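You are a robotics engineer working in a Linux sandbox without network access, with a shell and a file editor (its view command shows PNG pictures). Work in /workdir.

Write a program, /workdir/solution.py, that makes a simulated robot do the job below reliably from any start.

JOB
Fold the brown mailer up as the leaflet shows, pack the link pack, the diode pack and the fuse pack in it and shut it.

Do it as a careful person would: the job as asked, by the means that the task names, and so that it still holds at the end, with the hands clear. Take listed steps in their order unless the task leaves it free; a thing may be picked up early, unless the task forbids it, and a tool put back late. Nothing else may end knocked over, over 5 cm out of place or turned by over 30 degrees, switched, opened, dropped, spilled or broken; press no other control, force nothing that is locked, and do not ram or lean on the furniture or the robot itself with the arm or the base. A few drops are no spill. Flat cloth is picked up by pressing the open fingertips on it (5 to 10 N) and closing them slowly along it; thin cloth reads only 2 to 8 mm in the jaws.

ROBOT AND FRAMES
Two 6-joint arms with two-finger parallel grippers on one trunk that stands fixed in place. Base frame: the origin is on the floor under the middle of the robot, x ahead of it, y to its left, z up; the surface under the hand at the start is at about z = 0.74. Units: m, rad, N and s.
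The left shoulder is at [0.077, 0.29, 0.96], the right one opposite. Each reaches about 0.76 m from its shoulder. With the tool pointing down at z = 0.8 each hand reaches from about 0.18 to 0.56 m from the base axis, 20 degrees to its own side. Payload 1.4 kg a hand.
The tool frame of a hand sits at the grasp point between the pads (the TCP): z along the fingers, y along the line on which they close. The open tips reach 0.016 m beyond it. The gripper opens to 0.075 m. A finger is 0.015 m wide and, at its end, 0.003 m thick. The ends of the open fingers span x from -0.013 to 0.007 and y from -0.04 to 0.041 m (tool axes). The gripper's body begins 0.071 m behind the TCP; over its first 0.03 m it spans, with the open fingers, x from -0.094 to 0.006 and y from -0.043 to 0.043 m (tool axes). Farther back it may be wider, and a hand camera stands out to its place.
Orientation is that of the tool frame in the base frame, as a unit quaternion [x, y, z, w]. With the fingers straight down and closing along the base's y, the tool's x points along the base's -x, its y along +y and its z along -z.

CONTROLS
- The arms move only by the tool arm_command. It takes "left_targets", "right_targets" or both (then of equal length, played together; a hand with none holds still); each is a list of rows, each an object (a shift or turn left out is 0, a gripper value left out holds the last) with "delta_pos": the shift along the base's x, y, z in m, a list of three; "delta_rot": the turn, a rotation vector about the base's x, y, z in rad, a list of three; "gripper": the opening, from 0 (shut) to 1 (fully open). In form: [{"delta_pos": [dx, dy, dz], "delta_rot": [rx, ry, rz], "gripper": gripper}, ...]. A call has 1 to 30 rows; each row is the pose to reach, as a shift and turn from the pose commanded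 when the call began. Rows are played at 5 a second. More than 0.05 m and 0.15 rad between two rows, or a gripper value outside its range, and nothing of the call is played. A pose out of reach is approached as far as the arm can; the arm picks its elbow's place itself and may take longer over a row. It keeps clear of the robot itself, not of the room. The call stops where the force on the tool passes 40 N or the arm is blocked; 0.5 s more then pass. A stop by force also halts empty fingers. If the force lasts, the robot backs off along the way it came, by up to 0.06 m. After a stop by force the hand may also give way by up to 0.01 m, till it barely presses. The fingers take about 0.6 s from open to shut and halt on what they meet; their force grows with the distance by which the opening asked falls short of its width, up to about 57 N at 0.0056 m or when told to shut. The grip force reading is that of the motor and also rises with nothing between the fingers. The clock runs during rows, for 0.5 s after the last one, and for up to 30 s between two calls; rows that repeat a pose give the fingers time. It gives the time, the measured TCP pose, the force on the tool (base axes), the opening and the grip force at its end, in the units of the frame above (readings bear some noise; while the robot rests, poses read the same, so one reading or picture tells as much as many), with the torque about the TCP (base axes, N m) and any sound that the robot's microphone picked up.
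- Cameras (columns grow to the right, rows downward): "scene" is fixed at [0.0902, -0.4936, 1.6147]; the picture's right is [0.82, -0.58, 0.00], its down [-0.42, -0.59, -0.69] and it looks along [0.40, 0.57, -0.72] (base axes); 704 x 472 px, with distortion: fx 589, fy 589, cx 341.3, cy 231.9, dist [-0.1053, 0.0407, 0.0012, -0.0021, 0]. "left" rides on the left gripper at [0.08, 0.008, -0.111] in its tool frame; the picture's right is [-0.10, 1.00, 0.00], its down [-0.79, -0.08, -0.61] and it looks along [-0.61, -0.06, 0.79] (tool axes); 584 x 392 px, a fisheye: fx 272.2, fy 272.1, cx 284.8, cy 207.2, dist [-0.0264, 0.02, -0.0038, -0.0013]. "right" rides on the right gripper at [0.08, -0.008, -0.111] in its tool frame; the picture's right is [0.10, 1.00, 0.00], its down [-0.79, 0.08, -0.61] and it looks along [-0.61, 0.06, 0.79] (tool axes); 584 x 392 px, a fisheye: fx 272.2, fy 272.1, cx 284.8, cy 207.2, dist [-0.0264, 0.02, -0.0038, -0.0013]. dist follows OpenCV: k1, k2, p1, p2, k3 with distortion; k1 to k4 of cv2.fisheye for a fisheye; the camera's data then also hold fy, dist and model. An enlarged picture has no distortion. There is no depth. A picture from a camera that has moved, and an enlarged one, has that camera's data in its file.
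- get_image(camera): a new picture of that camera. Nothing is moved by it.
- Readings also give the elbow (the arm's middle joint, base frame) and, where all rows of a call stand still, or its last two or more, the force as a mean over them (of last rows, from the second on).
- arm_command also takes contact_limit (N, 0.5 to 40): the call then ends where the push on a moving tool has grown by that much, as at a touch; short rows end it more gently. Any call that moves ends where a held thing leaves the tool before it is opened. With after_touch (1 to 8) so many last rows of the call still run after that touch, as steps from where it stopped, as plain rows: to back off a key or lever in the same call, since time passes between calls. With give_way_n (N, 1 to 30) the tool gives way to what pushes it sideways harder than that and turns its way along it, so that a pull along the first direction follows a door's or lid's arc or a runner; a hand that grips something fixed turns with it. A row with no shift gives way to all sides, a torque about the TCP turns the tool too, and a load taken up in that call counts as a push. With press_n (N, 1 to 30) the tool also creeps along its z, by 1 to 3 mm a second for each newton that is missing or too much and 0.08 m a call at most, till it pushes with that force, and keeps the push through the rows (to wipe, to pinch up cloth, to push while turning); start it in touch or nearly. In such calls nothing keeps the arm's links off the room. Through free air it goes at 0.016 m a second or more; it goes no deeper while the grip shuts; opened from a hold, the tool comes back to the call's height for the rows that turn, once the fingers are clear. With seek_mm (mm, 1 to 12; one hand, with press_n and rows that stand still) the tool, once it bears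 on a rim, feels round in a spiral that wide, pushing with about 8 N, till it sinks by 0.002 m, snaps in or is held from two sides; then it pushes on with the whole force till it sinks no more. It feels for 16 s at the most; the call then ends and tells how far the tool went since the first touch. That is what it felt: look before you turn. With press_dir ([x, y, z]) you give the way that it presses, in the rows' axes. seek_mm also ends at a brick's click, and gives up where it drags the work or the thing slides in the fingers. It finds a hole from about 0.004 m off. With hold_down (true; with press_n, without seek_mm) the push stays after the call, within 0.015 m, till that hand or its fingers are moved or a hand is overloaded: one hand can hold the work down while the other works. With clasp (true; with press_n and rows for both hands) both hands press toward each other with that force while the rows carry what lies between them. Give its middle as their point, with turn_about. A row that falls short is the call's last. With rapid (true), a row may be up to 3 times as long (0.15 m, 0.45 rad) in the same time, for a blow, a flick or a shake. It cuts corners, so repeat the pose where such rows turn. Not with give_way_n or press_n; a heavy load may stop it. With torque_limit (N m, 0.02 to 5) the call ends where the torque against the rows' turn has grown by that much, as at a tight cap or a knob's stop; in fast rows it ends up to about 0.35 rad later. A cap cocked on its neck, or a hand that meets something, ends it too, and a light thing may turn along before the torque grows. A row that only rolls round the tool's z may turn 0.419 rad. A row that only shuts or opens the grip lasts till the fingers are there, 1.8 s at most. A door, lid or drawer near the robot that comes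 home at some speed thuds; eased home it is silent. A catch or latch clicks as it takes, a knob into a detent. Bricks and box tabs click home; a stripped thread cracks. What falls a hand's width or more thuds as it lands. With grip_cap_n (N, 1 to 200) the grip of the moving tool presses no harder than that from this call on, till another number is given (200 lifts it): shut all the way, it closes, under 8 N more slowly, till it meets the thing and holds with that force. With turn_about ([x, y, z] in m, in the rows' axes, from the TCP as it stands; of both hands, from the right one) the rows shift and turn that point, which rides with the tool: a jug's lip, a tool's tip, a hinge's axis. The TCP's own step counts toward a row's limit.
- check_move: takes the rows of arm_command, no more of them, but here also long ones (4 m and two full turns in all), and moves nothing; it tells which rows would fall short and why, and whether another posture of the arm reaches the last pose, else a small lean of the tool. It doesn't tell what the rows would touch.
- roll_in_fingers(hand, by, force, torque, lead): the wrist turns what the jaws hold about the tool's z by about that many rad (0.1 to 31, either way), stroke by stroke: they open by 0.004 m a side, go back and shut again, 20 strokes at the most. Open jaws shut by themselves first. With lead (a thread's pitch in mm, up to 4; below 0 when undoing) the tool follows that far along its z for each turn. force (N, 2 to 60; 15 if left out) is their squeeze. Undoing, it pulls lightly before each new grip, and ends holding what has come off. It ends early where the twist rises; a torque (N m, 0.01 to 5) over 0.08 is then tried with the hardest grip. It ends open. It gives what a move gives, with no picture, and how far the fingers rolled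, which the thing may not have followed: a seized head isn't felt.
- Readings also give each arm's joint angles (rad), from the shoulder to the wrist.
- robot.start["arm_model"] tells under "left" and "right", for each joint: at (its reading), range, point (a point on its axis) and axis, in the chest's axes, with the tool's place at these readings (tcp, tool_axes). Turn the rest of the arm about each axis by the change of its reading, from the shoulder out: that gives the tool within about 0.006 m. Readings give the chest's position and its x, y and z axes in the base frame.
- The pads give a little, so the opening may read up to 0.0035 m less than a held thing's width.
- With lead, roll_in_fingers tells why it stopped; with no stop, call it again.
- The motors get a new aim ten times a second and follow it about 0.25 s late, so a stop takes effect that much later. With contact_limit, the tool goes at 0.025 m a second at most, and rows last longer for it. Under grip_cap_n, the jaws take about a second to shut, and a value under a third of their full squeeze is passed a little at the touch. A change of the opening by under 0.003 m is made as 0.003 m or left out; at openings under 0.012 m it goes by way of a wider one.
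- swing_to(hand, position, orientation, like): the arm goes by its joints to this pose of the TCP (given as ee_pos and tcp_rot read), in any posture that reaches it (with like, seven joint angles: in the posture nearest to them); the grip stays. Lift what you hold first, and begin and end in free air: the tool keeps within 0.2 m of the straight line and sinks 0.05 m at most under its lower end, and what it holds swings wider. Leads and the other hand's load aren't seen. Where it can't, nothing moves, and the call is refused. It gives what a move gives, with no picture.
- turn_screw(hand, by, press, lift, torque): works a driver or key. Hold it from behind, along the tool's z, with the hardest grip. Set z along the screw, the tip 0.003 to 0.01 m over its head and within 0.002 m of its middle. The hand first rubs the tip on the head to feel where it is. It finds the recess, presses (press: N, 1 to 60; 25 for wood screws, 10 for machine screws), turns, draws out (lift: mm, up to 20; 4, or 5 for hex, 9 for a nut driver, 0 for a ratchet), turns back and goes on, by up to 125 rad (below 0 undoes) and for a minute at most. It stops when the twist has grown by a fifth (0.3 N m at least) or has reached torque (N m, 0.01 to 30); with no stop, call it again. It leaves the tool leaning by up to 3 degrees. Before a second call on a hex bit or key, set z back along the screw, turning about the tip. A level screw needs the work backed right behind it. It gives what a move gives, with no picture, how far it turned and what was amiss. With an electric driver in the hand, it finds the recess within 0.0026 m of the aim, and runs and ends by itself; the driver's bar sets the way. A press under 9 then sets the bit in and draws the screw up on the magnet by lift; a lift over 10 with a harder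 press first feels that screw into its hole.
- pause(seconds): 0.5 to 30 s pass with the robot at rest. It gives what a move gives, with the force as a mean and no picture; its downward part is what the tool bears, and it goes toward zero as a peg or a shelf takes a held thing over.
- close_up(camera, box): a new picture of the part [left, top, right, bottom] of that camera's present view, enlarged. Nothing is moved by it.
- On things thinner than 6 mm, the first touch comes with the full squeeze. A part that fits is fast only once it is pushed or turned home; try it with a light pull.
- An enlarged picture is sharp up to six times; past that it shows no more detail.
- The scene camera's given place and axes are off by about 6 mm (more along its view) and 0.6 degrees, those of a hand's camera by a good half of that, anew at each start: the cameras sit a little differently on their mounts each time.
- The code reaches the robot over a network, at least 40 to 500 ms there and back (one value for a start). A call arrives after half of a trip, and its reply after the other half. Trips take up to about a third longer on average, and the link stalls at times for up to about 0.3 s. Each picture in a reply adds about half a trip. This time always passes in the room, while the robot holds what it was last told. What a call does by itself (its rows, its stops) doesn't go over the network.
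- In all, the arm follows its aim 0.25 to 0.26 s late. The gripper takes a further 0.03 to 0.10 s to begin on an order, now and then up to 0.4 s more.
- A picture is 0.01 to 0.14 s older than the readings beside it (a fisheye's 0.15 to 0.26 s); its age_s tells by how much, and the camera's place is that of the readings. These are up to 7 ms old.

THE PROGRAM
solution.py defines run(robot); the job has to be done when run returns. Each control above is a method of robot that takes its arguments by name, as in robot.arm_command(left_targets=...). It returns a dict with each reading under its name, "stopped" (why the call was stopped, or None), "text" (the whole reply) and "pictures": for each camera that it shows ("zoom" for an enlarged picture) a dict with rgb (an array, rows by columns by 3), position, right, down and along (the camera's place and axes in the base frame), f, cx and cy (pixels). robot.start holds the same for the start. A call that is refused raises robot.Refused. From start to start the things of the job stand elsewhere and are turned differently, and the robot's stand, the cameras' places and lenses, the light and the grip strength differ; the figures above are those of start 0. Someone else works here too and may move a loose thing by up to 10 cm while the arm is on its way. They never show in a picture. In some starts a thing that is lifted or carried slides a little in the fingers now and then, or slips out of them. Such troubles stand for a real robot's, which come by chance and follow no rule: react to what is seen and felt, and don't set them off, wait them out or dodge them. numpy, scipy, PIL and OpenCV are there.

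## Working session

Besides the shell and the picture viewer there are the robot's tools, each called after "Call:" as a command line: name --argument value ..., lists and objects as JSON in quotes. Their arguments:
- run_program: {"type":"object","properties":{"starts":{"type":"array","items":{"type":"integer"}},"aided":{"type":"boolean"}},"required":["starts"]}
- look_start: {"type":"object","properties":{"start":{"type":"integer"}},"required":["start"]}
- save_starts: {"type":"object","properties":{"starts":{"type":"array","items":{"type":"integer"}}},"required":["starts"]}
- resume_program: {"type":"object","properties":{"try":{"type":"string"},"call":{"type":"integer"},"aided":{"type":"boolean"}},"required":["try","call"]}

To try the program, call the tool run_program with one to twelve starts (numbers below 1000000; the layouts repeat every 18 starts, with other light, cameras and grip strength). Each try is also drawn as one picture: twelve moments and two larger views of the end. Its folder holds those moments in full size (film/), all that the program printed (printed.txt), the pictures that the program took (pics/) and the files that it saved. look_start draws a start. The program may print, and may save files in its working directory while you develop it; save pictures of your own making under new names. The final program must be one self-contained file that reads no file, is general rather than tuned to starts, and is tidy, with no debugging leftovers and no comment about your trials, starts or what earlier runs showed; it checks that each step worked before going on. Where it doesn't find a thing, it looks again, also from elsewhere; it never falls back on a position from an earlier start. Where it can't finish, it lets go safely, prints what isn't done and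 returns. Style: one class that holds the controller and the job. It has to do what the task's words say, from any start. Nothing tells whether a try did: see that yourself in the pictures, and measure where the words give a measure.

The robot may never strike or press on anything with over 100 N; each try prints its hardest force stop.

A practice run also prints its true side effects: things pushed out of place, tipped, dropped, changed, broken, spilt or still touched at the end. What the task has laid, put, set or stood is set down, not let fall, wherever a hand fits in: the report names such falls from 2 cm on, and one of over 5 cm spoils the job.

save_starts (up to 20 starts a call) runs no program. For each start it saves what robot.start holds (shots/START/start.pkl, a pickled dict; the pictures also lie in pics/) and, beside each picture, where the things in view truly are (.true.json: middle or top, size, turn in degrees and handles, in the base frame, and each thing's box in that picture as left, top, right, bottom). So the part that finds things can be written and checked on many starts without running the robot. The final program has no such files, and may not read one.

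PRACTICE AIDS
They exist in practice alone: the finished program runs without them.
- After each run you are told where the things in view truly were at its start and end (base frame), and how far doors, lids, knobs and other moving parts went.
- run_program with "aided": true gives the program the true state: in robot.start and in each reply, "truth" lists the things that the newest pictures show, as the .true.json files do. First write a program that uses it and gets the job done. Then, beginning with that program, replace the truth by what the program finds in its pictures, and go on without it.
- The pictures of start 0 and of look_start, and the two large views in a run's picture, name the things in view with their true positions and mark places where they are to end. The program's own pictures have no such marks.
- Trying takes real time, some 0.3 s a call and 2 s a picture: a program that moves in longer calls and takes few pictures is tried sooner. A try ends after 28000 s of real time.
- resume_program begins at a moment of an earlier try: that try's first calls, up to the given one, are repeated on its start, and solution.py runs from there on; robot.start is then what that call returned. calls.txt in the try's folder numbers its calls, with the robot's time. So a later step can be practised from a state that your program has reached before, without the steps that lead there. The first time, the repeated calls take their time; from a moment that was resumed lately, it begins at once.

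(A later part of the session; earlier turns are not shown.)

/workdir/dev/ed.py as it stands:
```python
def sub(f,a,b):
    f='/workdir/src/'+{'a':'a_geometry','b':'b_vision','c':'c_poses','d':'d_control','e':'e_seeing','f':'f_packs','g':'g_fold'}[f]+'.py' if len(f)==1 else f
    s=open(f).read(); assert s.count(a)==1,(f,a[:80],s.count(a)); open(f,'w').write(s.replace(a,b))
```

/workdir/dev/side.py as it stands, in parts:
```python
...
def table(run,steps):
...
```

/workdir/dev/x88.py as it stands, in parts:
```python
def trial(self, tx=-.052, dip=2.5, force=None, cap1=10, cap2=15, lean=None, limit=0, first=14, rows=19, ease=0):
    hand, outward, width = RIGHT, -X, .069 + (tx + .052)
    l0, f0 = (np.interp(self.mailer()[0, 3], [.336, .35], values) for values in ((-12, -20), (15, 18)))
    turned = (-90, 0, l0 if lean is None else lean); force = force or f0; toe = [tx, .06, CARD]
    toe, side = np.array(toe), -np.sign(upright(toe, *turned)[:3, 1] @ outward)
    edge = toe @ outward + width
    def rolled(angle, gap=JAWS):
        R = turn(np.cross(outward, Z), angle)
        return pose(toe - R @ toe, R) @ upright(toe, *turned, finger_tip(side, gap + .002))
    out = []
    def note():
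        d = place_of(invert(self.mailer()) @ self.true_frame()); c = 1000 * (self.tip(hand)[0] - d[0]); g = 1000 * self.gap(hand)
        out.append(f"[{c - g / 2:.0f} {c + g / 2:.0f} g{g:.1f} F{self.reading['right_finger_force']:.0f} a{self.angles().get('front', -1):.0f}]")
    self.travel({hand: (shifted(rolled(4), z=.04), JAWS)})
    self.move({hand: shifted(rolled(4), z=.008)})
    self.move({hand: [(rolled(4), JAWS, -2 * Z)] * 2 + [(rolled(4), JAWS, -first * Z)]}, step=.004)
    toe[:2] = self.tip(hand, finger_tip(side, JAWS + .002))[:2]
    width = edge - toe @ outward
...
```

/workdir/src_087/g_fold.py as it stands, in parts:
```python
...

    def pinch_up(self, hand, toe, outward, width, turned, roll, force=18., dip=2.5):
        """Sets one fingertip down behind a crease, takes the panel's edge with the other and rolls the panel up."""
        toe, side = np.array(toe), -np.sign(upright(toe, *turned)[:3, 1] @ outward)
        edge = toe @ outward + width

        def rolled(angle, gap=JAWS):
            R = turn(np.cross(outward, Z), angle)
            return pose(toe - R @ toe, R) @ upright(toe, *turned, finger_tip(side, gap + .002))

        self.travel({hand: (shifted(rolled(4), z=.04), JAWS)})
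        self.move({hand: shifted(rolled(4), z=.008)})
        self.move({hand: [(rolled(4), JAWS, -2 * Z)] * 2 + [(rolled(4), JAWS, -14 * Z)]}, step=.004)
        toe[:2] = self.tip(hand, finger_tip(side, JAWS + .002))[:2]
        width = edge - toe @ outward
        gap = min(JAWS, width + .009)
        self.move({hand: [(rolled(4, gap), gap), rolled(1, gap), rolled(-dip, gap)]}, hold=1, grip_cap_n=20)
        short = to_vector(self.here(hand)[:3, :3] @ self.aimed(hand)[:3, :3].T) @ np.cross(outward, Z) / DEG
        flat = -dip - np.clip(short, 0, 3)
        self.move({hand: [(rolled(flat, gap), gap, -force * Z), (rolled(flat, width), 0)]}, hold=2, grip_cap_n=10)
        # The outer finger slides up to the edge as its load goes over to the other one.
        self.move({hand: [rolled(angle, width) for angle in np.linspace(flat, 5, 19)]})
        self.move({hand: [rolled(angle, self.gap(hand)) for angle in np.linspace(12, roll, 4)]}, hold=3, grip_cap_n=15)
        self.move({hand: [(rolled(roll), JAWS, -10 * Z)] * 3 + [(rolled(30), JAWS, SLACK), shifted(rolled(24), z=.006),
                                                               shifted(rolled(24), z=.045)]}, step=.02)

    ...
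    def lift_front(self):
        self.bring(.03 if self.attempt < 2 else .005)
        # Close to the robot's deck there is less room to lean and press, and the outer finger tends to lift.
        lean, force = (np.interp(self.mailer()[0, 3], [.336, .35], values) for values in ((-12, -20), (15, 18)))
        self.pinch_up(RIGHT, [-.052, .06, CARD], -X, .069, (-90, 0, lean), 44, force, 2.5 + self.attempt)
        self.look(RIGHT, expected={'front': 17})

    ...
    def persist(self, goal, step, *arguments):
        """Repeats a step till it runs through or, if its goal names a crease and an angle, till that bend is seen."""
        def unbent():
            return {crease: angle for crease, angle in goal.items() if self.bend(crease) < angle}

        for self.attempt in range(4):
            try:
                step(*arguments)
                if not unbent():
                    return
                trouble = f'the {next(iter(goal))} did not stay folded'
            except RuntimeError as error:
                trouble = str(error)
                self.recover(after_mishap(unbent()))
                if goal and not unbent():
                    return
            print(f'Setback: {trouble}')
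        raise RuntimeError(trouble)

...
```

Call:
run_program --starts '[157,46,163,131,115]' --aided true

```text
start 157: the program ran to its end; ended at 827 s after 358 calls; force stops 1, the hardest at 40 N; side effects: none; picture: runs/088_start157/film.png
truly, at the start (base frame, m): brown mailer middle [0.413, 0.042, 0.741], turned -102.0 degrees; link pack middle [0.526, -0.263, 0.748], turned 15.0 degrees; brown mailer inside top [0.417, 0.041, 0.743], turned -102.0 degrees; diode pack middle [0.66, -0.188, 0.748], turned 40.0 degrees; fuse pack middle [0.656, 0.285, 0.748], turned -26.0 degrees; two-stud strip middle [0.36, -0.455, 0.745], turned -5.0 degrees; three-stud strip middle [0.4, -0.4, 0.745], turned 1.0 degrees; orange riser middle [0.45, -0.45, 0.745], turned -86.0 degrees; brown mailer left front ear middle [0.354, 0.183, 0.741], turned to -0.0 degrees (shut 90.0, open 0.0); brown mailer front wall middle [0.326, 0.061, 0.741], turned to 0.0 degrees (shut 90.0, open 0.0); four-stud strip middle [0.38, -0.35, 0.745], turned -3.0 degrees; brown mailer left outer wall middle [0.442, 0.175, 0.741], turned to -0.0 degrees (shut 90.0, open 0.0); brown mailer left wall top middle [0.45, 0.21, 0.741], turned to 0.0 degrees (shut 90.0, open 0.0); brown mailer left inner wall middle [0.457, 0.244, 0.741], turned to 0.0 degrees (shut 90.0, open 0.0); orange riser middle [0.54, -0.44, 0.745], turned -95.0 degrees; beige fuse middle [0.415, -0.765, 0.745], turned -2.0 degrees
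truly, at the end (base frame, m): brown mailer middle [0.377, 0.054, 0.742], turned -91.0 degrees; link pack middle [0.526, -0.263, 0.748], turned 15.0 degrees; brown mailer inside top [0.381, 0.054, 0.743], turned -91.0 degrees; diode pack middle [0.629, -0.243, 0.748], turned 40.0 degrees; fuse pack middle [0.656, 0.285, 0.748], turned -26.0 degrees; brown mailer left front ear middle [0.309, 0.181, 0.77], turned to 0.1 degrees (shut 90.0, open 0.0); brown mailer right front ear middle [0.305, -0.069, 0.77], turned to -0.0 degrees (shut 90.0, open 0.0); brown mailer right inner wall middle [0.373, -0.153, 0.742], turned to -0.1 degrees (shut 90.0, open 0.0); brown mailer left inner wall middle [0.38, 0.262, 0.742], turned to -0.1 degrees (shut 90.0, open 0.0); brown mailer right wall top middle [0.374, -0.117, 0.742], turned to 0.3 degrees (shut 90.0, open 0.0); brown mailer left wall top middle [0.38, 0.226, 0.742], turned to 0.2 degrees (shut 90.0, open 0.0); brown mailer right outer wall middle [0.374, -0.082, 0.742], turned to 0.3 degrees (shut 90.0, open 0.0); brown mailer left outer wall middle [0.379, 0.19, 0.742], turned to 0.1 degrees (shut 90.0, open 0.0); brown mailer right back ear middle [0.462, -0.072, 0.742], turned to 0.1 degrees (shut 90.0, open 0.0); brown mailer left back ear middle [0.466, 0.178, 0.742], turned to 0.0 degrees (shut 90.0, open 0.0); brown mailer front wall middle [0.307, 0.056, 0.771], turned to 65.3 degrees (shut 90.0, open 0.0)
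truly, parts that move: brown mailer left front ear turns from 90 (shut) to 0 (open) degrees: -0 at the start, -0 to 0.1 on the way, 0.1 at the end; brown mailer front wall turns from 90 (shut) to 0 (open) degrees: 0 at the start, 0 to 114.4 on the way, 65.3 at the end; brown mailer left outer wall turns from 90 (shut) to 0 (open) degrees: -0 at the start, -0 to 0.6 on the way, 0.1 at the end; brown mailer left wall top turns from 90 (shut) to 0 (open) degrees: 0 at the start, 0 to 0.4 on the way, 0.2 at the end; brown mailer left inner wall turns from 90 (shut) to 0 (open) degrees: 0 at the start, -0.1 to 0 on the way, -0.1 at the end; brown mailer right front ear turns from 90 (shut) to 0 (open) degrees: -0 at the start, -0 to -0 on the way, -0 at the end; brown mailer right wall top turns from 90 (shut) to 0 (open) degrees: 0 at the start, 0 to 0.6 on the way, 0.3 at the end; brown mailer right inner wall turns from 90 (shut) to 0 (open) degrees: 0 at the start, -0.1 to 0 on the way, -0.1 at the end
END bring the blank 358 827  box(-9,-0)-1 front=65

start 46: the program ran to its end; ended at 690 s after 304 calls; force stops 1, the hardest at 40 N; side effects: none; picture: runs/088_start46/film.png
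truly, at the start (base frame, m): brown mailer middle [0.427, 0.051, 0.741], turned -66.0 degrees; link pack middle [0.385, -0.208, 0.748], turned -173.0 degrees; brown mailer inside top [0.431, 0.053, 0.743], turned -66.0 degrees; diode pack middle [0.512, -0.267, 0.748], turned 168.0 degrees; fuse pack middle [0.494, 0.328, 0.748], turned -160.0 degrees; brown mailer left outer wall middle [0.371, 0.175, 0.741], turned to -0.0 degrees (shut 90.0, open 0.0); brown mailer left wall top middle [0.357, 0.208, 0.741], turned to 0.0 degrees (shut 90.0, open 0.0); brown mailer left inner wall middle [0.342, 0.24, 0.741], turned to 0.0 degrees (shut 90.0, open 0.0); brown mailer left front ear middle [0.296, 0.129, 0.741], turned to -0.0 degrees (shut 90.0, open 0.0); brown mailer left back ear middle [0.456, 0.201, 0.741], turned to 0.0 degrees (shut 90.0, open 0.0); two-stud strip middle [0.36, -0.455, 0.745], turned -5.0 degrees; brown mailer front wall middle [0.346, 0.015, 0.741], turned to 0.0 degrees (shut 90.0, open 0.0); brown mailer back wall middle [0.508, 0.087, 0.741], turned to -0.0 degrees (shut 90.0, open 0.0); brown mailer left lid wing middle [0.541, 0.229, 0.741], turned to 0.0 degrees (shut 90.0, open 0.0); three-stud strip middle [0.4, -0.4, 0.745], turned 1.0 degrees; four-stud strip middle [0.38, -0.35, 0.745], turned -3.0 degrees
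truly, at the end (base frame, m): brown mailer middle [0.369, 0.054, 0.742], turned -92.0 degrees; link pack middle [0.387, -0.247, 0.748], turned -173.0 degrees; brown mailer inside top [0.373, 0.054, 0.743], turned -92.0 degrees; diode pack middle [0.512, -0.267, 0.748], turned 168.0 degrees; fuse pack middle [0.494, 0.328, 0.748], turned -160.0 degrees; brown mailer left front ear middle [0.302, 0.181, 0.769], turned to -0.0 degrees (shut 90.0, open 0.0); brown mailer right front ear middle [0.294, -0.069, 0.769], turned to 0.1 degrees (shut 90.0, open 0.0); brown mailer right inner wall middle [0.363, -0.153, 0.742], turned to -0.1 degrees (shut 90.0, open 0.0); brown mailer left inner wall middle [0.375, 0.261, 0.742], turned to -0.1 degrees (shut 90.0, open 0.0); brown mailer right wall top middle [0.364, -0.117, 0.742], turned to 0.3 degrees (shut 90.0, open 0.0); brown mailer left wall top middle [0.374, 0.226, 0.742], turned to 0.2 degrees (shut 90.0, open 0.0); brown mailer right outer wall middle [0.365, -0.082, 0.742], turned to 0.0 degrees (shut 90.0, open 0.0); brown mailer left outer wall middle [0.373, 0.19, 0.742], turned to 0.1 degrees (shut 90.0, open 0.0); brown mailer right back ear middle [0.453, -0.073, 0.742], turned to 0.0 degrees (shut 90.0, open 0.0); brown mailer left back ear middle [0.46, 0.177, 0.742], turned to 0.0 degrees (shut 90.0, open 0.0); brown mailer front wall middle [0.297, 0.056, 0.77], turned to 61.9 degrees (shut 90.0, open 0.0)
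truly, parts that move: brown mailer left outer wall turns from 90 (shut) to 0 (open) degrees: -0 at the start, -0 to 1 on the way, 0.1 at the end; brown mailer left wall top turns from 90 (shut) to 0 (open) degrees: 0 at the start, 0 to 0.4 on the way, 0.2 at the end; brown mailer left inner wall turns from 90 (shut) to 0 (open) degrees: 0 at the start, -0.1 to 0 on the way, -0.1 at the end; brown mailer left front ear turns from 90 (shut) to 0 (open) degrees: -0 at the start, -0 to -0 on the way, -0 at the end; brown mailer left back ear turns from 90 (shut) to 0 (open) degrees: 0 at the start, 0 to 0 on the way, 0 at the end; brown mailer front wall turns from 90 (shut) to 0 (open) degrees: 0 at the start, 0 to 111.9 on the way, 61.9 at the end; brown mailer back wall turns from 90 (shut) to 0 (open) degrees: -0 at the start, -0.7 to -0 on the way, -0 at the end; brown mailer left lid wing turns from 90 (shut) to 0 (open) degrees: 0 at the start, 0 to 0 on the way, 0 at the end
END bring the blank 304 690  box(-5,1)-1 front=62

start 163: the program ran to its end; ended at 682 s after 323 calls; force stops 0; side effects: none; picture: runs/088_start163/film.png
truly, at the start (base frame, m): brown mailer middle [0.272, -0.003, 0.741], turned -69.0 degrees; link pack middle [0.581, -0.307, 0.748], turned -126.0 degrees; brown mailer inside top [0.276, -0.001, 0.743], turned -69.0 degrees; diode pack middle [0.511, -0.189, 0.748], turned 24.0 degrees; fuse pack middle [0.488, 0.261, 0.748], turned 121.0 degrees; brown mailer back wall middle [0.356, 0.029, 0.741], turned to -0.0 degrees (shut 90.0, open 0.0); brown mailer left back ear middle [0.31, 0.145, 0.741], turned to 0.0 degrees (shut 90.0, open 0.0); brown mailer lid middle [0.437, 0.06, 0.741], turned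 to -0.0 degrees (shut 90.0, open 0.0); brown mailer left lid wing middle [0.396, 0.168, 0.741], turned to 0.0 degrees (shut 90.0, open 0.0); brown mailer left outer wall middle [0.224, 0.124, 0.741], turned to -0.0 degrees (shut 90.0, open 0.0); brown mailer left wall top middle [0.212, 0.158, 0.741], turned to 0.0 degrees (shut 90.0, open 0.0); two-stud strip middle [0.26, -0.455, 0.745], turned -5.0 degrees; brown mailer left inner wall middle [0.199, 0.191, 0.741], turned to 0.0 degrees (shut 90.0, open 0.0); brown mailer front wall middle [0.189, -0.034, 0.741], turned to 0.0 degrees (shut 90.0, open 0.0); brown mailer right back ear middle [0.398, -0.089, 0.741], turned to 0.0 degrees (shut 90.0, open 0.0); brown mailer left front ear middle [0.146, 0.083, 0.741], turned to -0.0 degrees (shut 90.0, open 0.0)
truly, at the end (base frame, m): brown mailer middle [0.333, 0.049, 0.742], turned -91.0 degrees; link pack middle [0.581, -0.307, 0.748], turned -126.0 degrees; brown mailer inside top [0.337, 0.048, 0.743], turned -91.0 degrees; diode pack middle [0.511, -0.247, 0.748], turned 24.0 degrees; fuse pack middle [0.504, 0.259, 0.748], turned 121.0 degrees; brown mailer right front ear middle [0.262, -0.076, 0.77], turned to 0.0 degrees (shut 90.0, open 0.0); brown mailer left front ear middle [0.266, 0.174, 0.77], turned to -0.0 degrees (shut 90.0, open 0.0); brown mailer right inner wall middle [0.331, -0.159, 0.742], turned to -0.0 degrees (shut 90.0, open 0.0); brown mailer left inner wall middle [0.336, 0.256, 0.742], turned to -0.0 degrees (shut 90.0, open 0.0); brown mailer right wall top middle [0.331, -0.123, 0.742], turned to -0.0 degrees (shut 90.0, open 0.0); brown mailer left wall top middle [0.336, 0.22, 0.742], turned to -0.1 degrees (shut 90.0, open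 0.0); brown mailer right outer wall middle [0.332, -0.087, 0.742], turned to 0.1 degrees (shut 90.0, open 0.0); brown mailer left outer wall middle [0.335, 0.185, 0.742], turned to 0.1 degrees (shut 90.0, open 0.0); brown mailer right back ear middle [0.42, -0.078, 0.742], turned to 0.1 degrees (shut 90.0, open 0.0); brown mailer left back ear middle [0.423, 0.172, 0.742], turned to 0.1 degrees (shut 90.0, open 0.0); four-stud strip middle [0.28, -0.35, 0.745], turned -3.0 degrees
truly, parts that move: brown mailer back wall turns from 90 (shut) to 0 (open) degrees: -0 at the start, -0.1 to -0 on the way, -0 at the end; brown mailer left back ear turns from 90 (shut) to 0 (open) degrees: 0 at the start, -0.1 to 0.2 on the way, 0.1 at the end; brown mailer lid turns from 90 (shut) to 0 (open) degrees: -0 at the start, -0 to -0 on the way, -0 at the end; brown mailer left lid wing turns from 90 (shut) to 0 (open) degrees: 0 at the start, 0 to 0.2 on the way, 0.2 at the end; brown mailer left outer wall turns from 90 (shut) to 0 (open) degrees: -0 at the start, -0 to 0.2 on the way, 0.1 at the end; brown mailer left wall top turns from 90 (shut) to 0 (open) degrees: 0 at the start, -0.1 to 0 on the way, -0.1 at the end; brown mailer left inner wall turns from 90 (shut) to 0 (open) degrees: 0 at the start, 0 to 0 on the way, -0 at the end; brown mailer front wall turns from 90 (shut) to 0 (open) degrees: 0 at the start, 0 to 113.8 on the way, 65.4 at the end
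END bring the blank 323 682  box(-4,0)-1

start 131: the program ran to its end; ended at 686 s after 336 calls; force stops 0; side effects: none; picture: runs/088_start131/film.png
truly, at the start (base frame, m): brown mailer middle [0.335, 0.168, 0.741], turned -119.0 degrees; link pack middle [0.397, -0.195, 0.748], turned 27.0 degrees; brown mailer inside top [0.338, 0.166, 0.743], turned -119.0 degrees; diode pack middle [0.577, -0.182, 0.748], turned 30.0 degrees; fuse pack middle [0.563, 0.372, 0.748], turned 45.0 degrees; brown mailer front wall middle [0.257, 0.211, 0.741], turned to 0.0 degrees (shut 90.0, open 0.0); brown mailer left front ear middle [0.319, 0.32, 0.741], turned to -0.0 degrees (shut 90.0, open 0.0); brown mailer left outer wall middle [0.401, 0.287, 0.741], turned to -0.0 degrees (shut 90.0, open 0.0); brown mailer right inner wall middle [0.234, -0.013, 0.741], turned to 0.0 degrees (shut 90.0, open 0.0); brown mailer right wall top middle [0.251, 0.018, 0.741], turned to 0.0 degrees (shut 90.0, open 0.0); brown mailer left wall top middle [0.419, 0.318, 0.741], turned to 0.0 degrees (shut 90.0, open 0.0); brown mailer right outer wall middle [0.269, 0.049, 0.741], turned to -0.0 degrees (shut 90.0, open 0.0); brown mailer right back ear middle [0.351, 0.016, 0.741], turned to 0.0 degrees (shut 90.0, open 0.0); brown mailer left inner wall middle [0.436, 0.349, 0.741], turned to 0.0 degrees (shut 90.0, open 0.0); brown mailer back wall middle [0.413, 0.125, 0.741], turned to -0.0 degrees (shut 90.0, open 0.0); brown mailer left back ear middle [0.472, 0.234, 0.741], turned to 0.0 degrees (shut 90.0, open 0.0)
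truly, at the end (base frame, m): brown mailer middle [0.33, 0.096, 0.742], turned -90.0 degrees; link pack middle [0.414, -0.217, 0.748], turned 27.0 degrees; brown mailer inside top [0.334, 0.096, 0.743], turned -90.0 degrees; diode pack middle [0.586, -0.187, 0.748], turned 30.0 degrees; fuse pack middle [0.563, 0.372, 0.748], turned 45.0 degrees; brown mailer left front ear middle [0.261, 0.221, 0.77], turned to 0.0 degrees (shut 90.0, open 0.0); brown mailer right front ear middle [0.26, -0.029, 0.77], turned to -0.0 degrees (shut 90.0, open 0.0); brown mailer left inner wall middle [0.331, 0.303, 0.742], turned to 0.0 degrees (shut 90.0, open 0.0); brown mailer right inner wall middle [0.329, -0.112, 0.742], turned to -0.1 degrees (shut 90.0, open 0.0); brown mailer left wall top middle [0.331, 0.267, 0.742], turned to -0.0 degrees (shut 90.0, open 0.0); brown mailer right wall top middle [0.329, -0.076, 0.742], turned to -0.0 degrees (shut 90.0, open 0.0); brown mailer left outer wall middle [0.331, 0.232, 0.742], turned to 0.1 degrees (shut 90.0, open 0.0); brown mailer right outer wall middle [0.329, -0.04, 0.742], turned to 0.3 degrees (shut 90.0, open 0.0); four-stud strip middle [0.28, -0.25, 0.745], turned -3.0 degrees; brown mailer right back ear middle [0.417, -0.03, 0.742], turned to 0.0 degrees (shut 90.0, open 0.0); brown mailer left back ear middle [0.418, 0.22, 0.742], turned to 0.0 degrees (shut 90.0, open 0.0)
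truly, parts that move: brown mailer front wall turns from 90 (shut) to 0 (open) degrees: 0 at the start, 0 to 113.4 on the way, 65.2 at the end; brown mailer left front ear turns from 90 (shut) to 0 (open) degrees: -0 at the start, -0 to -0 on the way, 0 at the end; brown mailer left outer wall turns from 90 (shut) to 0 (open) degrees: -0 at the start, -0 to 0.2 on the way, 0.1 at the end; brown mailer right inner wall turns from 90 (shut) to 0 (open) degrees: 0 at the start, -0.1 to 0 on the way, -0.1 at the end; brown mailer right wall top turns from 90 (shut) to 0 (open) degrees: 0 at the start, -0.1 to 0.2 on the way, -0 at the end; brown mailer left wall top turns from 90 (shut) to 0 (open) degrees: 0 at the start, -0.1 to 0.1 on the way, -0 at the end; brown mailer right outer wall turns from 90 (shut) to 0 (open) degrees: -0 at the start, -0 to 0.7 on the way, 0.3 at the end; brown mailer right back ear turns from 90 (shut) to 0 (open) degrees: 0 at the start, -0.2 to 0.2 on the way, 0 at the end
END bring the blank 336 686  box(-5,-1)-0

start 115: the program ran to its end; ended at 722 s after 301 calls; force stops 1, the hardest at 40 N; side effects: none; picture: runs/088_start115/film.png
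truly, at the start (base frame, m): brown mailer middle [0.43, 0.164, 0.741], turned -76.0 degrees; link pack middle [0.488, -0.142, 0.748], turned 161.0 degrees; brown mailer inside top [0.434, 0.165, 0.743], turned -76.0 degrees; diode pack middle [0.692, -0.064, 0.748], turned 170.0 degrees; fuse pack middle [0.656, 0.393, 0.748], turned -175.0 degrees; brown mailer left front ear middle [0.315, 0.264, 0.741], turned to -0.0 degrees (shut 90.0, open 0.0); brown mailer left outer wall middle [0.397, 0.296, 0.741], turned to -0.0 degrees (shut 90.0, open 0.0); brown mailer left wall top middle [0.388, 0.331, 0.741], turned to 0.0 degrees (shut 90.0, open 0.0); brown mailer left inner wall middle [0.38, 0.365, 0.741], turned to 0.0 degrees (shut 90.0, open 0.0); brown mailer front wall middle [0.344, 0.142, 0.741], turned to 0.0 degrees (shut 90.0, open 0.0); brown mailer left back ear middle [0.485, 0.307, 0.741], turned to 0.0 degrees (shut 90.0, open 0.0); two-stud strip middle [0.41, -0.305, 0.745], turned -5.0 degrees; brown mailer back wall middle [0.517, 0.186, 0.741], turned to -0.0 degrees (shut 90.0, open 0.0); three-stud strip middle [0.45, -0.25, 0.745], turned 1.0 degrees; orange riser middle [0.5, -0.3, 0.745], turned -86.0 degrees; brown mailer left lid wing middle [0.573, 0.32, 0.741], turned to 0.0 degrees (shut 90.0, open 0.0)
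truly, at the end (base frame, m): brown mailer middle [0.366, 0.09, 0.742], turned -91.0 degrees; link pack middle [0.504, -0.171, 0.748], turned 161.0 degrees; brown mailer inside top [0.37, 0.09, 0.743], turned -91.0 degrees; diode pack middle [0.606, -0.172, 0.748], turned 172.0 degrees; fuse pack middle [0.656, 0.393, 0.748], turned -175.0 degrees; brown mailer left front ear middle [0.3, 0.217, 0.77], turned to 0.0 degrees (shut 90.0, open 0.0); brown mailer right front ear middle [0.293, -0.033, 0.77], turned to 0.0 degrees (shut 90.0, open 0.0); brown mailer right inner wall middle [0.361, -0.117, 0.742], turned to -0.1 degrees (shut 90.0, open 0.0); brown mailer left inner wall middle [0.371, 0.297, 0.742], turned to -0.0 degrees (shut 90.0, open 0.0); brown mailer right wall top middle [0.361, -0.082, 0.742], turned to 0.3 degrees (shut 90.0, open 0.0); brown mailer left wall top middle [0.37, 0.262, 0.742], turned to 0.0 degrees (shut 90.0, open 0.0); brown mailer right outer wall middle [0.362, -0.046, 0.742], turned to 0.0 degrees (shut 90.0, open 0.0); brown mailer left outer wall middle [0.369, 0.226, 0.742], turned to 0.1 degrees (shut 90.0, open 0.0); four-stud strip middle [0.43, -0.2, 0.745], turned -3.0 degrees; brown mailer right back ear middle [0.45, -0.037, 0.742], turned to 0.0 degrees (shut 90.0, open 0.0); brown mailer left back ear middle [0.457, 0.212, 0.742], turned to 0.2 degrees (shut 90.0, open 0.0)
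truly, parts that move: brown mailer left front ear turns from 90 (shut) to 0 (open) degrees: -0 at the start, -0 to -0 on the way, 0 at the end; brown mailer left outer wall turns from 90 (shut) to 0 (open) degrees: -0 at the start, -0.1 to 0.3 on the way, 0.1 at the end; brown mailer left wall top turns from 90 (shut) to 0 (open) degrees: 0 at the start, -0.1 to 0.3 on the way, 0 at the end; brown mailer left inner wall turns from 90 (shut) to 0 (open) degrees: 0 at the start, 0 to 0 on the way, -0 at the end; brown mailer front wall turns from 90 (shut) to 0 (open) degrees: 0 at the start, 0 to 113.1 on the way, 65.5 at the end; brown mailer left back ear turns from 90 (shut) to 0 (open) degrees: 0 at the start, 0 to 0.2 on the way, 0.2 at the end; brown mailer back wall turns from 90 (shut) to 0 (open) degrees: -0 at the start, -0.1 to -0 on the way, -0 at the end; brown mailer left lid wing turns from 90 (shut) to 0 (open) degrees: 0 at the start, 0 to 0 on the way, 0 at the end
END bring the blank 301 722  box(-4,-0)0
```

```bash
cd /workdir; cat src/*.py > solution.py; for s in 157 46 163 131 115; do echo $s; grep TRIAL runs/088_start$s/log.txt | head -7 | cut -c1-230; done
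```

```text
157
TRIAL 0 {} x0.381 ok short 0.2 [-131 -56 g74.9 F0 a0][-122 -58 g64.1 F6 a0][-120 -59 g61.2 F14 a6][-115 -54 g61.2 F13 a26]
TRIAL 1 {'tx': -0.049} x0.380 ok short 0.1 [-127 -52 g74.9 F0 a6][-122 -57 g64.8 F8 a6][-120 -56 g64.8 F7 a12][-114 -54 g60.5 F11 a33]
TRIAL 2 {'dip': 1} x0.380 ok short -0.8 [-133 -58 g74.9 F0 a9][-121 -59 g62.6 F12 a9][-120 -57 g62.3 F11 a14][-114 -54 g60.5 F9 a35]
TRIAL 3 {'cap2': 10} x0.378 ok short 0.1 [-131 -56 g74.9 F0 a10][-122 -61 g61.2 F11 a10][-121 -60 g60.8 F11 a17][-114 -54 g60.5 F8 a37]
TRIAL 4 {'force': 12} x0.376 ok short 0.2 [-132 -57 g74.9 F0 a12][-120 -58 g61.9 F11 a12][-119 -57 g61.9 F10 a19][-114 -55 g59.8 F14 a39]
TRIAL 5 {'lean': -10} x0.373 ok short 0.0 [-132 -57 g74.9 F0 a16][-121 -61 g60.8 F2 a15][-119 -59 g60.1 F13 a21][-115 -55 g59.8 F9 a41]
TRIAL 6 {'dip': 1, 'tx': -0.049} ERROR stopped in row 4 (right hand): the force on the tool passed its limit at 40 N (the readings are from after the stop); the commanded pose is now the measured one
46
TRIAL 0 {} x0.381 ok short -0.1 [-133 -58 g74.8 F0 a0][-121 -60 g60.7 F2 a0][-120 -60 g60.3 F12 a7][-115 -55 g60.1 F13 a27]
TRIAL 1 {'tx': -0.049} x0.379 ok short -0.1 [-128 -53 g74.8 F0 a6][-121 -56 g65.1 F6 a6][-120 -56 g64.0 F9 a13][-114 -53 g60.7 F15 a34]
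TRIAL 2 {'dip': 1} x0.378 ok short -1.2 [-130 -55 g74.5 F0 a9][-121 -58 g63.0 F11 a10][-120 -57 g62.8 F10 a15][-114 -53 g61.5 F11 a36]
TRIAL 3 {'cap2': 10} x0.377 ok short -1.2 [-132 -57 g75.0 F0 a12][-127 -57 g69.7 F18 a8][-118 -57 g61.7 F14 a13][-113 -52 g60.9 F9 a33]
TRIAL 4 {'force': 12} x0.375 ok short -0.9 [-132 -57 g75.0 F0 a11][-127 -57 g69.3 F13 a9][-120 -58 g61.7 F6 a14][-115 -55 g60.5 F15 a35]
TRIAL 5 {'lean': -10} x0.373 ok short -0.8 [-130 -55 g75.0 F0 a13][-126 -56 g69.3 F19 a13][-119 -57 g62.4 F9 a18][-114 -53 g61.1 F10 a38]
TRIAL 6 {'dip': 1, 'tx': -0.049} x0.372 ok short -0.9 [-129 -54 g75.0 F0 a15][-127 -56 g71.2 F12 a15][-118 -54 g63.4 F12 a21][-112 -52 g60.1 F14 a42]
163
TRIAL 0 {} x0.338 ok short -0.1 [-129 -55 g74.5 F0 a0][-125 -62 g63.1 F13 a0][-123 -60 g62.7 F10 a6][-118 -57 g60.6 F16 a26]
TRIAL 1 {'tx': -0.049} x0.338 ok short 0.4 [-128 -53 g74.7 F0 a6][-125 -60 g65.5 F8 a6][-123 -58 g65.2 F7 a12][-118 -57 g61.0 F9 a32]
TRIAL 2 {'dip': 1} x0.338 ok short -0.4 [-130 -56 g74.7 F0 a8][-123 -57 g66.1 F11 a9][-123 -57 g65.9 F10 a14][-118 -58 g60.0 F12 a35]
TRIAL 3 {'cap2': 10} x0.337 ok short 0.8 [-131 -56 g74.9 F0 a11][-123 -59 g64.2 F6 a11][-122 -61 g61.9 F8 a18][-117 -55 g61.2 F10 a38]
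TRIAL 4 {'force': 12} x0.335 ok short 0.5 [-130 -55 g74.7 F0 a14][-122 -60 g62.3 F6 a14][-122 -61 g61.2 F11 a20][-116 -57 g59.5 F9 a41]
TRIAL 5 {'lean': -10} x0.334 ok short 0.8 [-131 -56 g74.7 F0 a15][-123 -60 g62.7 F8 a15][-123 -63 g60.0 F6 a21][-116 -57 g59.1 F12 a42]
TRIAL 6 {'dip': 1, 'tx': -0.049} x0.332 ok short -0.3 [-129 -54 g74.9 F0 a17][-122 -56 g65.4 F9 a17][-121 -56 g65.0 F7 a23][-116 -56 g59.1 F11 a44]
131
TRIAL 0 {} x0.335 ok short 0.7 [-128 -53 g74.9 F0 a0][-123 -56 g66.1 F8 a0][-122 -56 g65.9 F7 a6][-118 -57 g61.0 F15 a26]
TRIAL 1 {'tx': -0.049} x0.335 ok short 0.4 [-125 -50 g74.9 F0 a6][-122 -58 g64.8 F8 a6][-121 -59 g62.1 F10 a12][-117 -56 g60.8 F10 a34]
TRIAL 2 {'dip': 1} x0.337 ok short -0.7 [-128 -53 g74.9 F0 a9][-121 -55 g66.3 F10 a10][-120 -54 g66.1 F9 a15][-116 -55 g60.2 F11 a36]
TRIAL 3 {'cap2': 10} x0.337 ok short 0.5 [-129 -54 g74.9 F0 a12][-121 -57 g64.4 F8 a12][-120 -56 g64.0 F6 a19][-116 -56 g59.9 F11 a39]
TRIAL 4 {'force': 12} x0.336 ok short 0.7 [-128 -53 g74.9 F0 a14][-121 -56 g65.0 F6 a14][-120 -59 g60.4 F8 a21][-115 -56 g59.5 F16 a42]
TRIAL 5 {'lean': -10} x0.334 ok short 0.6 [-128 -53 g74.9 F0 a16][-121 -56 g64.6 F10 a16][-120 -59 g61.0 F7 a23][-115 -55 g59.7 F9 a44]
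TRIAL 6 {'dip': 1, 'tx': -0.049} x0.332 ok short -0.5 [-123 -49 g74.5 F0 a18][-119 -53 g65.7 F6 a19][-117 -57 g60.0 F8 a25][-113 -55 g58.1 F13 a47]
115
TRIAL 0 {} ERROR stopped in row 4 (right hand): the force on the tool passed its limit at 40 N (the readings are from after the stop); the commanded pose is now the measured one
TRIAL 1 {'tx': -0.049} x0.385 ok short -0.9 [-128 -53 g74.9 F0 a0][-123 -55 g68.9 F13 a1][-122 -54 g68.7 F12 a9][-116 -56 g60.8 F12 a29]
TRIAL 2 {'dip': 1} x0.386 ok short -1.3 [-130 -55 g74.9 F0 a8][-123 -59 g64.5 F10 a8][-122 -58 g64.4 F9 a14][-117 -56 g60.5 F10 a35]
TRIAL 3 {'cap2': 10} x0.386 ok short -1.2 [-130 -55 g75.0 F0 a10][-122 -57 g65.0 F11 a10][-120 -56 g64.5 F9 a18][-116 -56 g59.8 F10 a38]
TRIAL 4 {'force': 12} x0.387 ok short -1.1 [-131 -56 g74.9 F0 a12][-121 -57 g64.3 F7 a12][-121 -57 g63.8 F6 a20][-115 -55 g59.4 F11 a40]
TRIAL 5 {'lean': -10} x0.386 ok short -0.9 [-129 -54 g75.0 F0 a17][-119 -57 g62.2 F12 a17][-120 -58 g61.6 F9 a24][-113 -55 g58.2 F13 a45]
TRIAL 6 {'dip': 1, 'tx': -0.049} x0.386 ok short -1.5 [-129 -54 g74.8 F0 a20][-119 -55 g64.1 F9 a20][-117 -53 g63.7 F7 a26][-112 -55 g57.5 F12 a48]
```

```bash
cd /workdir && grep -n -B8 "TRIAL 0 {} ERROR" runs/088_start115/log.txt | cut -c1-200 | head -14; grep -n -B7 "TRIAL 6 .* ERROR" runs/088_start157/log.txt | cut -c1-200 | head -10; grep -c "force on the tool passed" runs/08[0-7]*/log.txt | grep -v ":0"
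```

```text
49-  59 t105 rest L(-47,210,146)e(3,-0,6)g0.0f[4,-1,2] R(-49,210,144)e(1,-0,4)g0.0f[4,-4,1] box(4,2)1 
50-  LOC v25 [0.383 0.092 0.896] 0.1s 0.91 off(1,-0)0.3 
51-  62 t109 trial R(-91,60,44)e(-1,0,-2)g74.9f[-4,5,1] box(0,0)0 
52-  63 t110 trial R(-92,62,13)e(-2,2,-1)g74.9f[0,0,3] box(0,0)0 
53-  64 t112 trial R(-93,62,4)e(-2,2,-2)g74.5f[-2,0,20] box(0,0)0 
54-  65 t114 trial R(-92,63,0)e(0,1,-1)g74.9f[2,-3,9] box(0,0)0 
55-  TEXT 66 stopped in row 4 (right hand): the force on the tool passed its limit at 40 N (the reading ['stopped in row 4 (right hand): the force on the tool passed its limit at 40 N (the readings ar
56-  66 t115 trial R(-89,63,1)e(0,0,0)g66.8f[-2,-1,4] box(-1,0)0 ro=1 STOP stopped in row 4 (right hand): the force on the tool passed its limit at 40 N (the readings are from after the stop); the com
57:TRIAL 0 {} ERROR stopped in row 4 (right hand): the force on the tool passed its limit at 40 N (the readings are from after the stop); the commanded pose is now the measured one
127-  LOC v35 [ 0.375  0.055 -0.936] 0.1s 0.99 off(-1,0)-0.7 
128-  140 t287 trial R(-88,59,43)e(-1,-1,-2)g74.9f[-3,4,1] box(-1,0)-1 front=15
129-  141 t288 trial R(-93,64,10)e(-5,4,-4)g74.9f[1,0,3] box(-1,0)-1 front=15
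130-  142 t290 trial R(-92,62,5)e(-5,2,-1)g74.9f[-2,1,19] box(-1,0)-1 front=15
131-  143 t292 trial R(-92,63,2)e(0,2,-0)g74.9f[3,-4,10] box(-1,0)-1 front=15
132-  TEXT 144 stopped in row 4 (right hand): the force on the tool passed its limit at 40 N (the reading ['stopped in row 4 (right hand): the force on the tool passed its limit at 40 N (the readings 
133-  144 t294 trial R(-89,63,3)e(0,0,0)g64.4f[-2,1,4] box(-2,0)-1 front=16 ro=1 STOP stopped in row 4 (right hand): the force on the tool passed its limit at 40 N (the readings are from after the sto
134:TRIAL 6 {'dip': 1, 'tx': -0.049} ERROR stopped in row 4 (right hand): the force on the tool passed its limit at 40 N (the readings are from after the stop); the commanded pose is now the measured 
runs/080_start41/log.txt:3
runs/081_start75/log.txt:3
runs/081_start78/log.txt:3
runs/081_start81/log.txt:3
runs/082_start115/log.txt:3
runs/082_start120/log.txt:2
runs/083_start132/log.txt:3
runs/083_start135/log.txt:3
```

```bash
cd /workdir && python3 - <<'E'
exec(open('/workdir/dev/ed.py').read())
sub('g', "def pinch_up(self, hand, toe, outward, width, turned, roll, force=18., dip=2.5):", "def pinch_up(self, hand, toe, outward, width, turned, roll, force=18.):")
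sub('g', """        edge = toe @ outward + width

""", """        edge = toe @ outward + width
        # With too little dip the outer finger misses the edge, with too much it sticks on the table.
        dip = (2.5, 2.5, 1.5, 3.5)[self.attempt % 4]

""")
sub('g', "(-90, 0, lean), 44, force, 2.5 + self.attempt)", "(-90, 0, lean), 44, force)")
sub('g', "for self.attempt in range(4):", "for self.attempt in range(TRIES):")
E
grep -n "attempt" src/*.py | grep self.attempt | cut -c1-170; grep -n "^[A-Z_, ]* = " src/c_poses.py src/a_geometry.py | cut -c1-170 | head -60
```

```text
src/d_control.py:12:        self.carrying, self.clicked, self.attempt, self.agreement = False, False, 0, 1.
src/g_fold.py:55:        dip = (2.5, 2.5, 1.5, 3.5)[self.attempt % 4]
src/g_fold.py:83:        self.bring(.03 if self.attempt < 2 else .005)
src/g_fold.py:98:        low = np.clip(self.lag(RIGHT)[2] - .001 - .002 * self.attempt, -.008, 0)
src/g_fold.py:206:        start, most = key(-24)[0], 144 + 10 * (self.attempt > 0)
src/g_fold.py:278:        if self.attempt and outer < 8 and flap < 45:
src/g_fold.py:281:        if (self.attempt or hand == RIGHT) and outer < 38:
src/g_fold.py:308:        clearance = .0125 + .0025 * self.attempt + .0001 * heading * (heading > 30)
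src/g_fold.py:368:        holds = self.bend(f'{hand} outer') > 78 and (self.clicked or self.attempt > 0)
src/g_fold.py:439:        if self.attempt:
src/g_fold.py:447:            return wing_push(angle, lid_is_free, .003 * min(2, self.attempt))
src/g_fold.py:463:        if self.attempt < 2:
src/g_fold.py:479:        if self.attempt and self.bend('lid') < 30:
src/g_fold.py:531:        for self.attempt in range(TRIES):
src/c_poses.py:2:SURVEY = [(-.085, .16, .16, 5, 30, -5), (-.005, .175, .09, 60, 40, 10), (.035, .175, .07, 90, -15, 10),
src/c_poses.py:5:LOOKOUTS = [upright([-.05, .21, .14], -20, 25, -10), upright([-.07, .19, .17], -40, 20, -20),
src/c_poses.py:7:OVER_TRAY = upright([-.035, .03, .13], -80, 3, -10)
src/c_poses.py:8:SEARCH = [upright([0, .24, .15], 10, 5, 0), LOOKOUTS[0], OVER_TRAY, upright([.13, .22, .13], 0, 30, 0),
src/c_poses.py:10:FRONT_HOLD = upright([-.0565, .062, .044], -90, 0, -36)
src/c_poses.py:11:SLACK = np.zeros(6)
src/c_poses.py:12:GRIPPED = .0007
src/c_poses.py:13:RECOGNISED = .6
src/c_poses.py:16:FLAP_ROOM = rectangle(-.04, .04, -.268, .268)
src/c_poses.py:17:FORK_ROOM = rectangle(.14, .26, -.245, 0)
src/c_poses.py:18:ELBOW_ROOM = rectangle(-.08, .16, 0, .37)
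src/c_poses.py:19:BEHIND_LID = rectangle(.2, .45, -.17, .17)
src/c_poses.py:20:TRAY_X = .4
src/c_poses.py:21:SLOTS = {'link pack': -.051, 'diode pack': .001, 'fuse pack': .054}
src/c_poses.py:35:        T = backed(upright(apply(F, [-.1215, .062, 0]), -90, lean, -32, at), -bite)
src/c_poses.py:37:        T = upright(apply(F, [-.1065, .055, 0]), -90, lean, -32, at)
src/c_poses.py:52:    T = face_grip(panel('wing', back=8, lid=-13, wing=32), .178, .112, -80)
src/c_poses.py:59:    F = panel('back ear', back=87, back_ear=angle)
src/c_poses.py:66:    F = panel('front ear', front=86, front_ear=angle)
src/c_poses.py:72:    F = panel('inner', outer=outer, top=.2 * (heading - outer - 20), inner=.8 * (heading - outer) + 4)
src/c_poses.py:83:    T = astride(apply(F, [x, .175 + out, 0]), lean, -lean_in, finger_tip(-1, gap))
src/c_poses.py:89:    F = panel('outer', outer=outer)
src/c_poses.py:91:    T = against(astride(apply(F, [.008, .158, 0]), lean_x, -lean_in), F, 'left outer')
src/c_poses.py:98:    F = panel('inner', outer=90, top=top, inner=heading - 90 - top)
src/c_poses.py:120:    T = astride([.021, .1, height], 44, 0)
src/c_poses.py:125:    F = panel('tuck', back=88, tuck=angle)
src/c_poses.py:136:    F = panel('wing', back=88, lid=lid_is_free * give, wing=angle)
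src/a_geometry.py:15:DEG = np.pi / 180
src/a_geometry.py:16:X, Y, Z = np.eye(3)
src/a_geometry.py:17:TABLE = 0.74
src/a_geometry.py:18:LEFT, RIGHT = HANDS = ('left', 'right')
src/a_geometry.py:19:SIGN = {LEFT: 1, RIGHT: -1}
src/a_geometry.py:20:OTHER = {LEFT: RIGHT, RIGHT: LEFT}
src/a_geometry.py:21:MIRROR = np.diag([1., -1, 1, 1])
src/a_geometry.py:22:SHOULDER = {hand: np.array([.06, .3 * k, .96]) for hand, k in SIGN.items()}
src/a_geometry.py:25:HOME = np.array([0, 0, np.pi / 2, np.pi / 2, np.pi / 2, 0])
src/a_geometry.py:26:LOWEST = np.array([-2.583, -1.5359, .0349, -1.5359, .0349, -2.0595])
src/a_geometry.py:27:HIGHEST = np.array([3.019, 2.0595, 3.0543, 1.5359, 3.1067, 2.0595])
src/a_geometry.py:28:SERVO = np.array([80., 80, 80, 10, 10, 10])
src/a_geometry.py:29:FRICTION = np.array([.006, .028, .015, .014, .015, .014])
src/a_geometry.py:30:BIAS = np.array([0, .004, .002, .001, 0, 0])
src/a_geometry.py:31:BACKLASH = np.array([.0033, .0012, 0, .002, .0014, .0008])
src/a_geometry.py:32:SAG = np.array([0, .0009, .001, .008, .005, 0])
src/a_geometry.py:33:DOWN = np.diag([-1., 1, -1])
src/a_geometry.py:34:TIP = np.array([.001, 0, .016])
src/a_geometry.py:35:WRIST = np.array([-.044, 0, -.1663])
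src/a_geometry.py:36:CAMERA = np.array([.09, 0, -.12])
src/a_geometry.py:37:JAWS = .075
src/a_geometry.py:59:    T = np.eye(4)
src/a_geometry.py:111:        R = turn(axes[i], (joints[i] - HOME[i]) / DEG)
src/a_geometry.py:123:    R = turn(Z, -azimuth / DEG) @ T[:3, :3] @ DOWN
src/a_geometry.py:170:    R = from_vector(np.array([lean_y, -lean_x, 0]) * DEG) @ turn(Z, yaw) @ DOWN
src/a_geometry.py:176:    R = turn(X, lean_y) @ turn(Y, -lean_x) @ DOWN
src/a_geometry.py:183:    R = np.c_[np.cross(-Z, along), -Z, along]
src/a_geometry.py:222:CARD = .003
src/a_geometry.py:223:PANELS = build_panels()
src/a_geometry.py:224:CREASES = list(PANELS)[1:]
src/a_geometry.py:231:        R = turn(axis, angles.get(name, 0))
```

```bash
cd /workdir && python3 - <<'E'
exec(open('/workdir/dev/ed.py').read())
sub('c', "RECOGNISED = .6\n", "RECOGNISED = .6\nTRIES = 6\n")
sub('g', ".0025 * self.attempt + .0001", ".0025 * (self.attempt % 4) + .0001")
E
sed -n 1,22p src/c_poses.py | cut -c1-150; cat src/*.py > solution.py; python3 -m pyflakes solution.py 2>&1 | head; timeout 200 python3 dev/dry3.py 13 2>&1 | grep -v -E "table|deck|wall" | tail -8; cat src/*.py | cmp - solution.py
```

```text
# Fingertip place, yaw and leans of the hands for the first pictures, about the work site.
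SURVEY = [(-.085, .16, .16, 5, 30, -5), (-.005, .175, .09, 60, 40, 10), (.035, .175, .07, 90, -15, 10),
          (-.035, .075, .1, 20, -25, -30), (.045, .165, .09, -100, -10, -40), (.035, .135, .08, -100, 35, -25),
          (-.045, .15, .13, -20, 15, -10)]
LOOKOUTS = [upright([-.05, .21, .14], -20, 25, -10), upright([-.07, .19, .17], -40, 20, -20),
            upright([-.01, .25, .15], 0, 15, -20)]
OVER_TRAY = upright([-.035, .03, .13], -80, 3, -10)
SEARCH = [upright([0, .24, .15], 10, 5, 0), LOOKOUTS[0], OVER_TRAY, upright([.13, .22, .13], 0, 30, 0),
          upright([-.08, .2, .13], -30, -15, -10)]
FRONT_HOLD = upright([-.0565, .062, .044], -90, 0, -36)
SLACK = np.zeros(6)
GRIPPED = .0007
RECOGNISED = .6
TRIES = 6

# Where the fingers come down to the table: at the side flaps' ends, and to fork up the right wing.
FLAP_ROOM = rectangle(-.04, .04, -.268, .268)
FORK_ROOM = rectangle(.14, .26, -.245, 0)
ELBOW_ROOM = rectangle(-.08, .16, 0, .37)
BEHIND_LID = rectangle(.2, .45, -.17, .17)
TRAY_X = .4
SLOTS = {'link pack': -.051, 'diode pack': .001, 'fuse pack': .054}
python3.13: No module named pyflakes
  slide diode pack [ 0.66 -0.19 40.  ] [-0.04  -0.088] right lean 38
  site [0.376 0.055]
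t 697 calls 268
```

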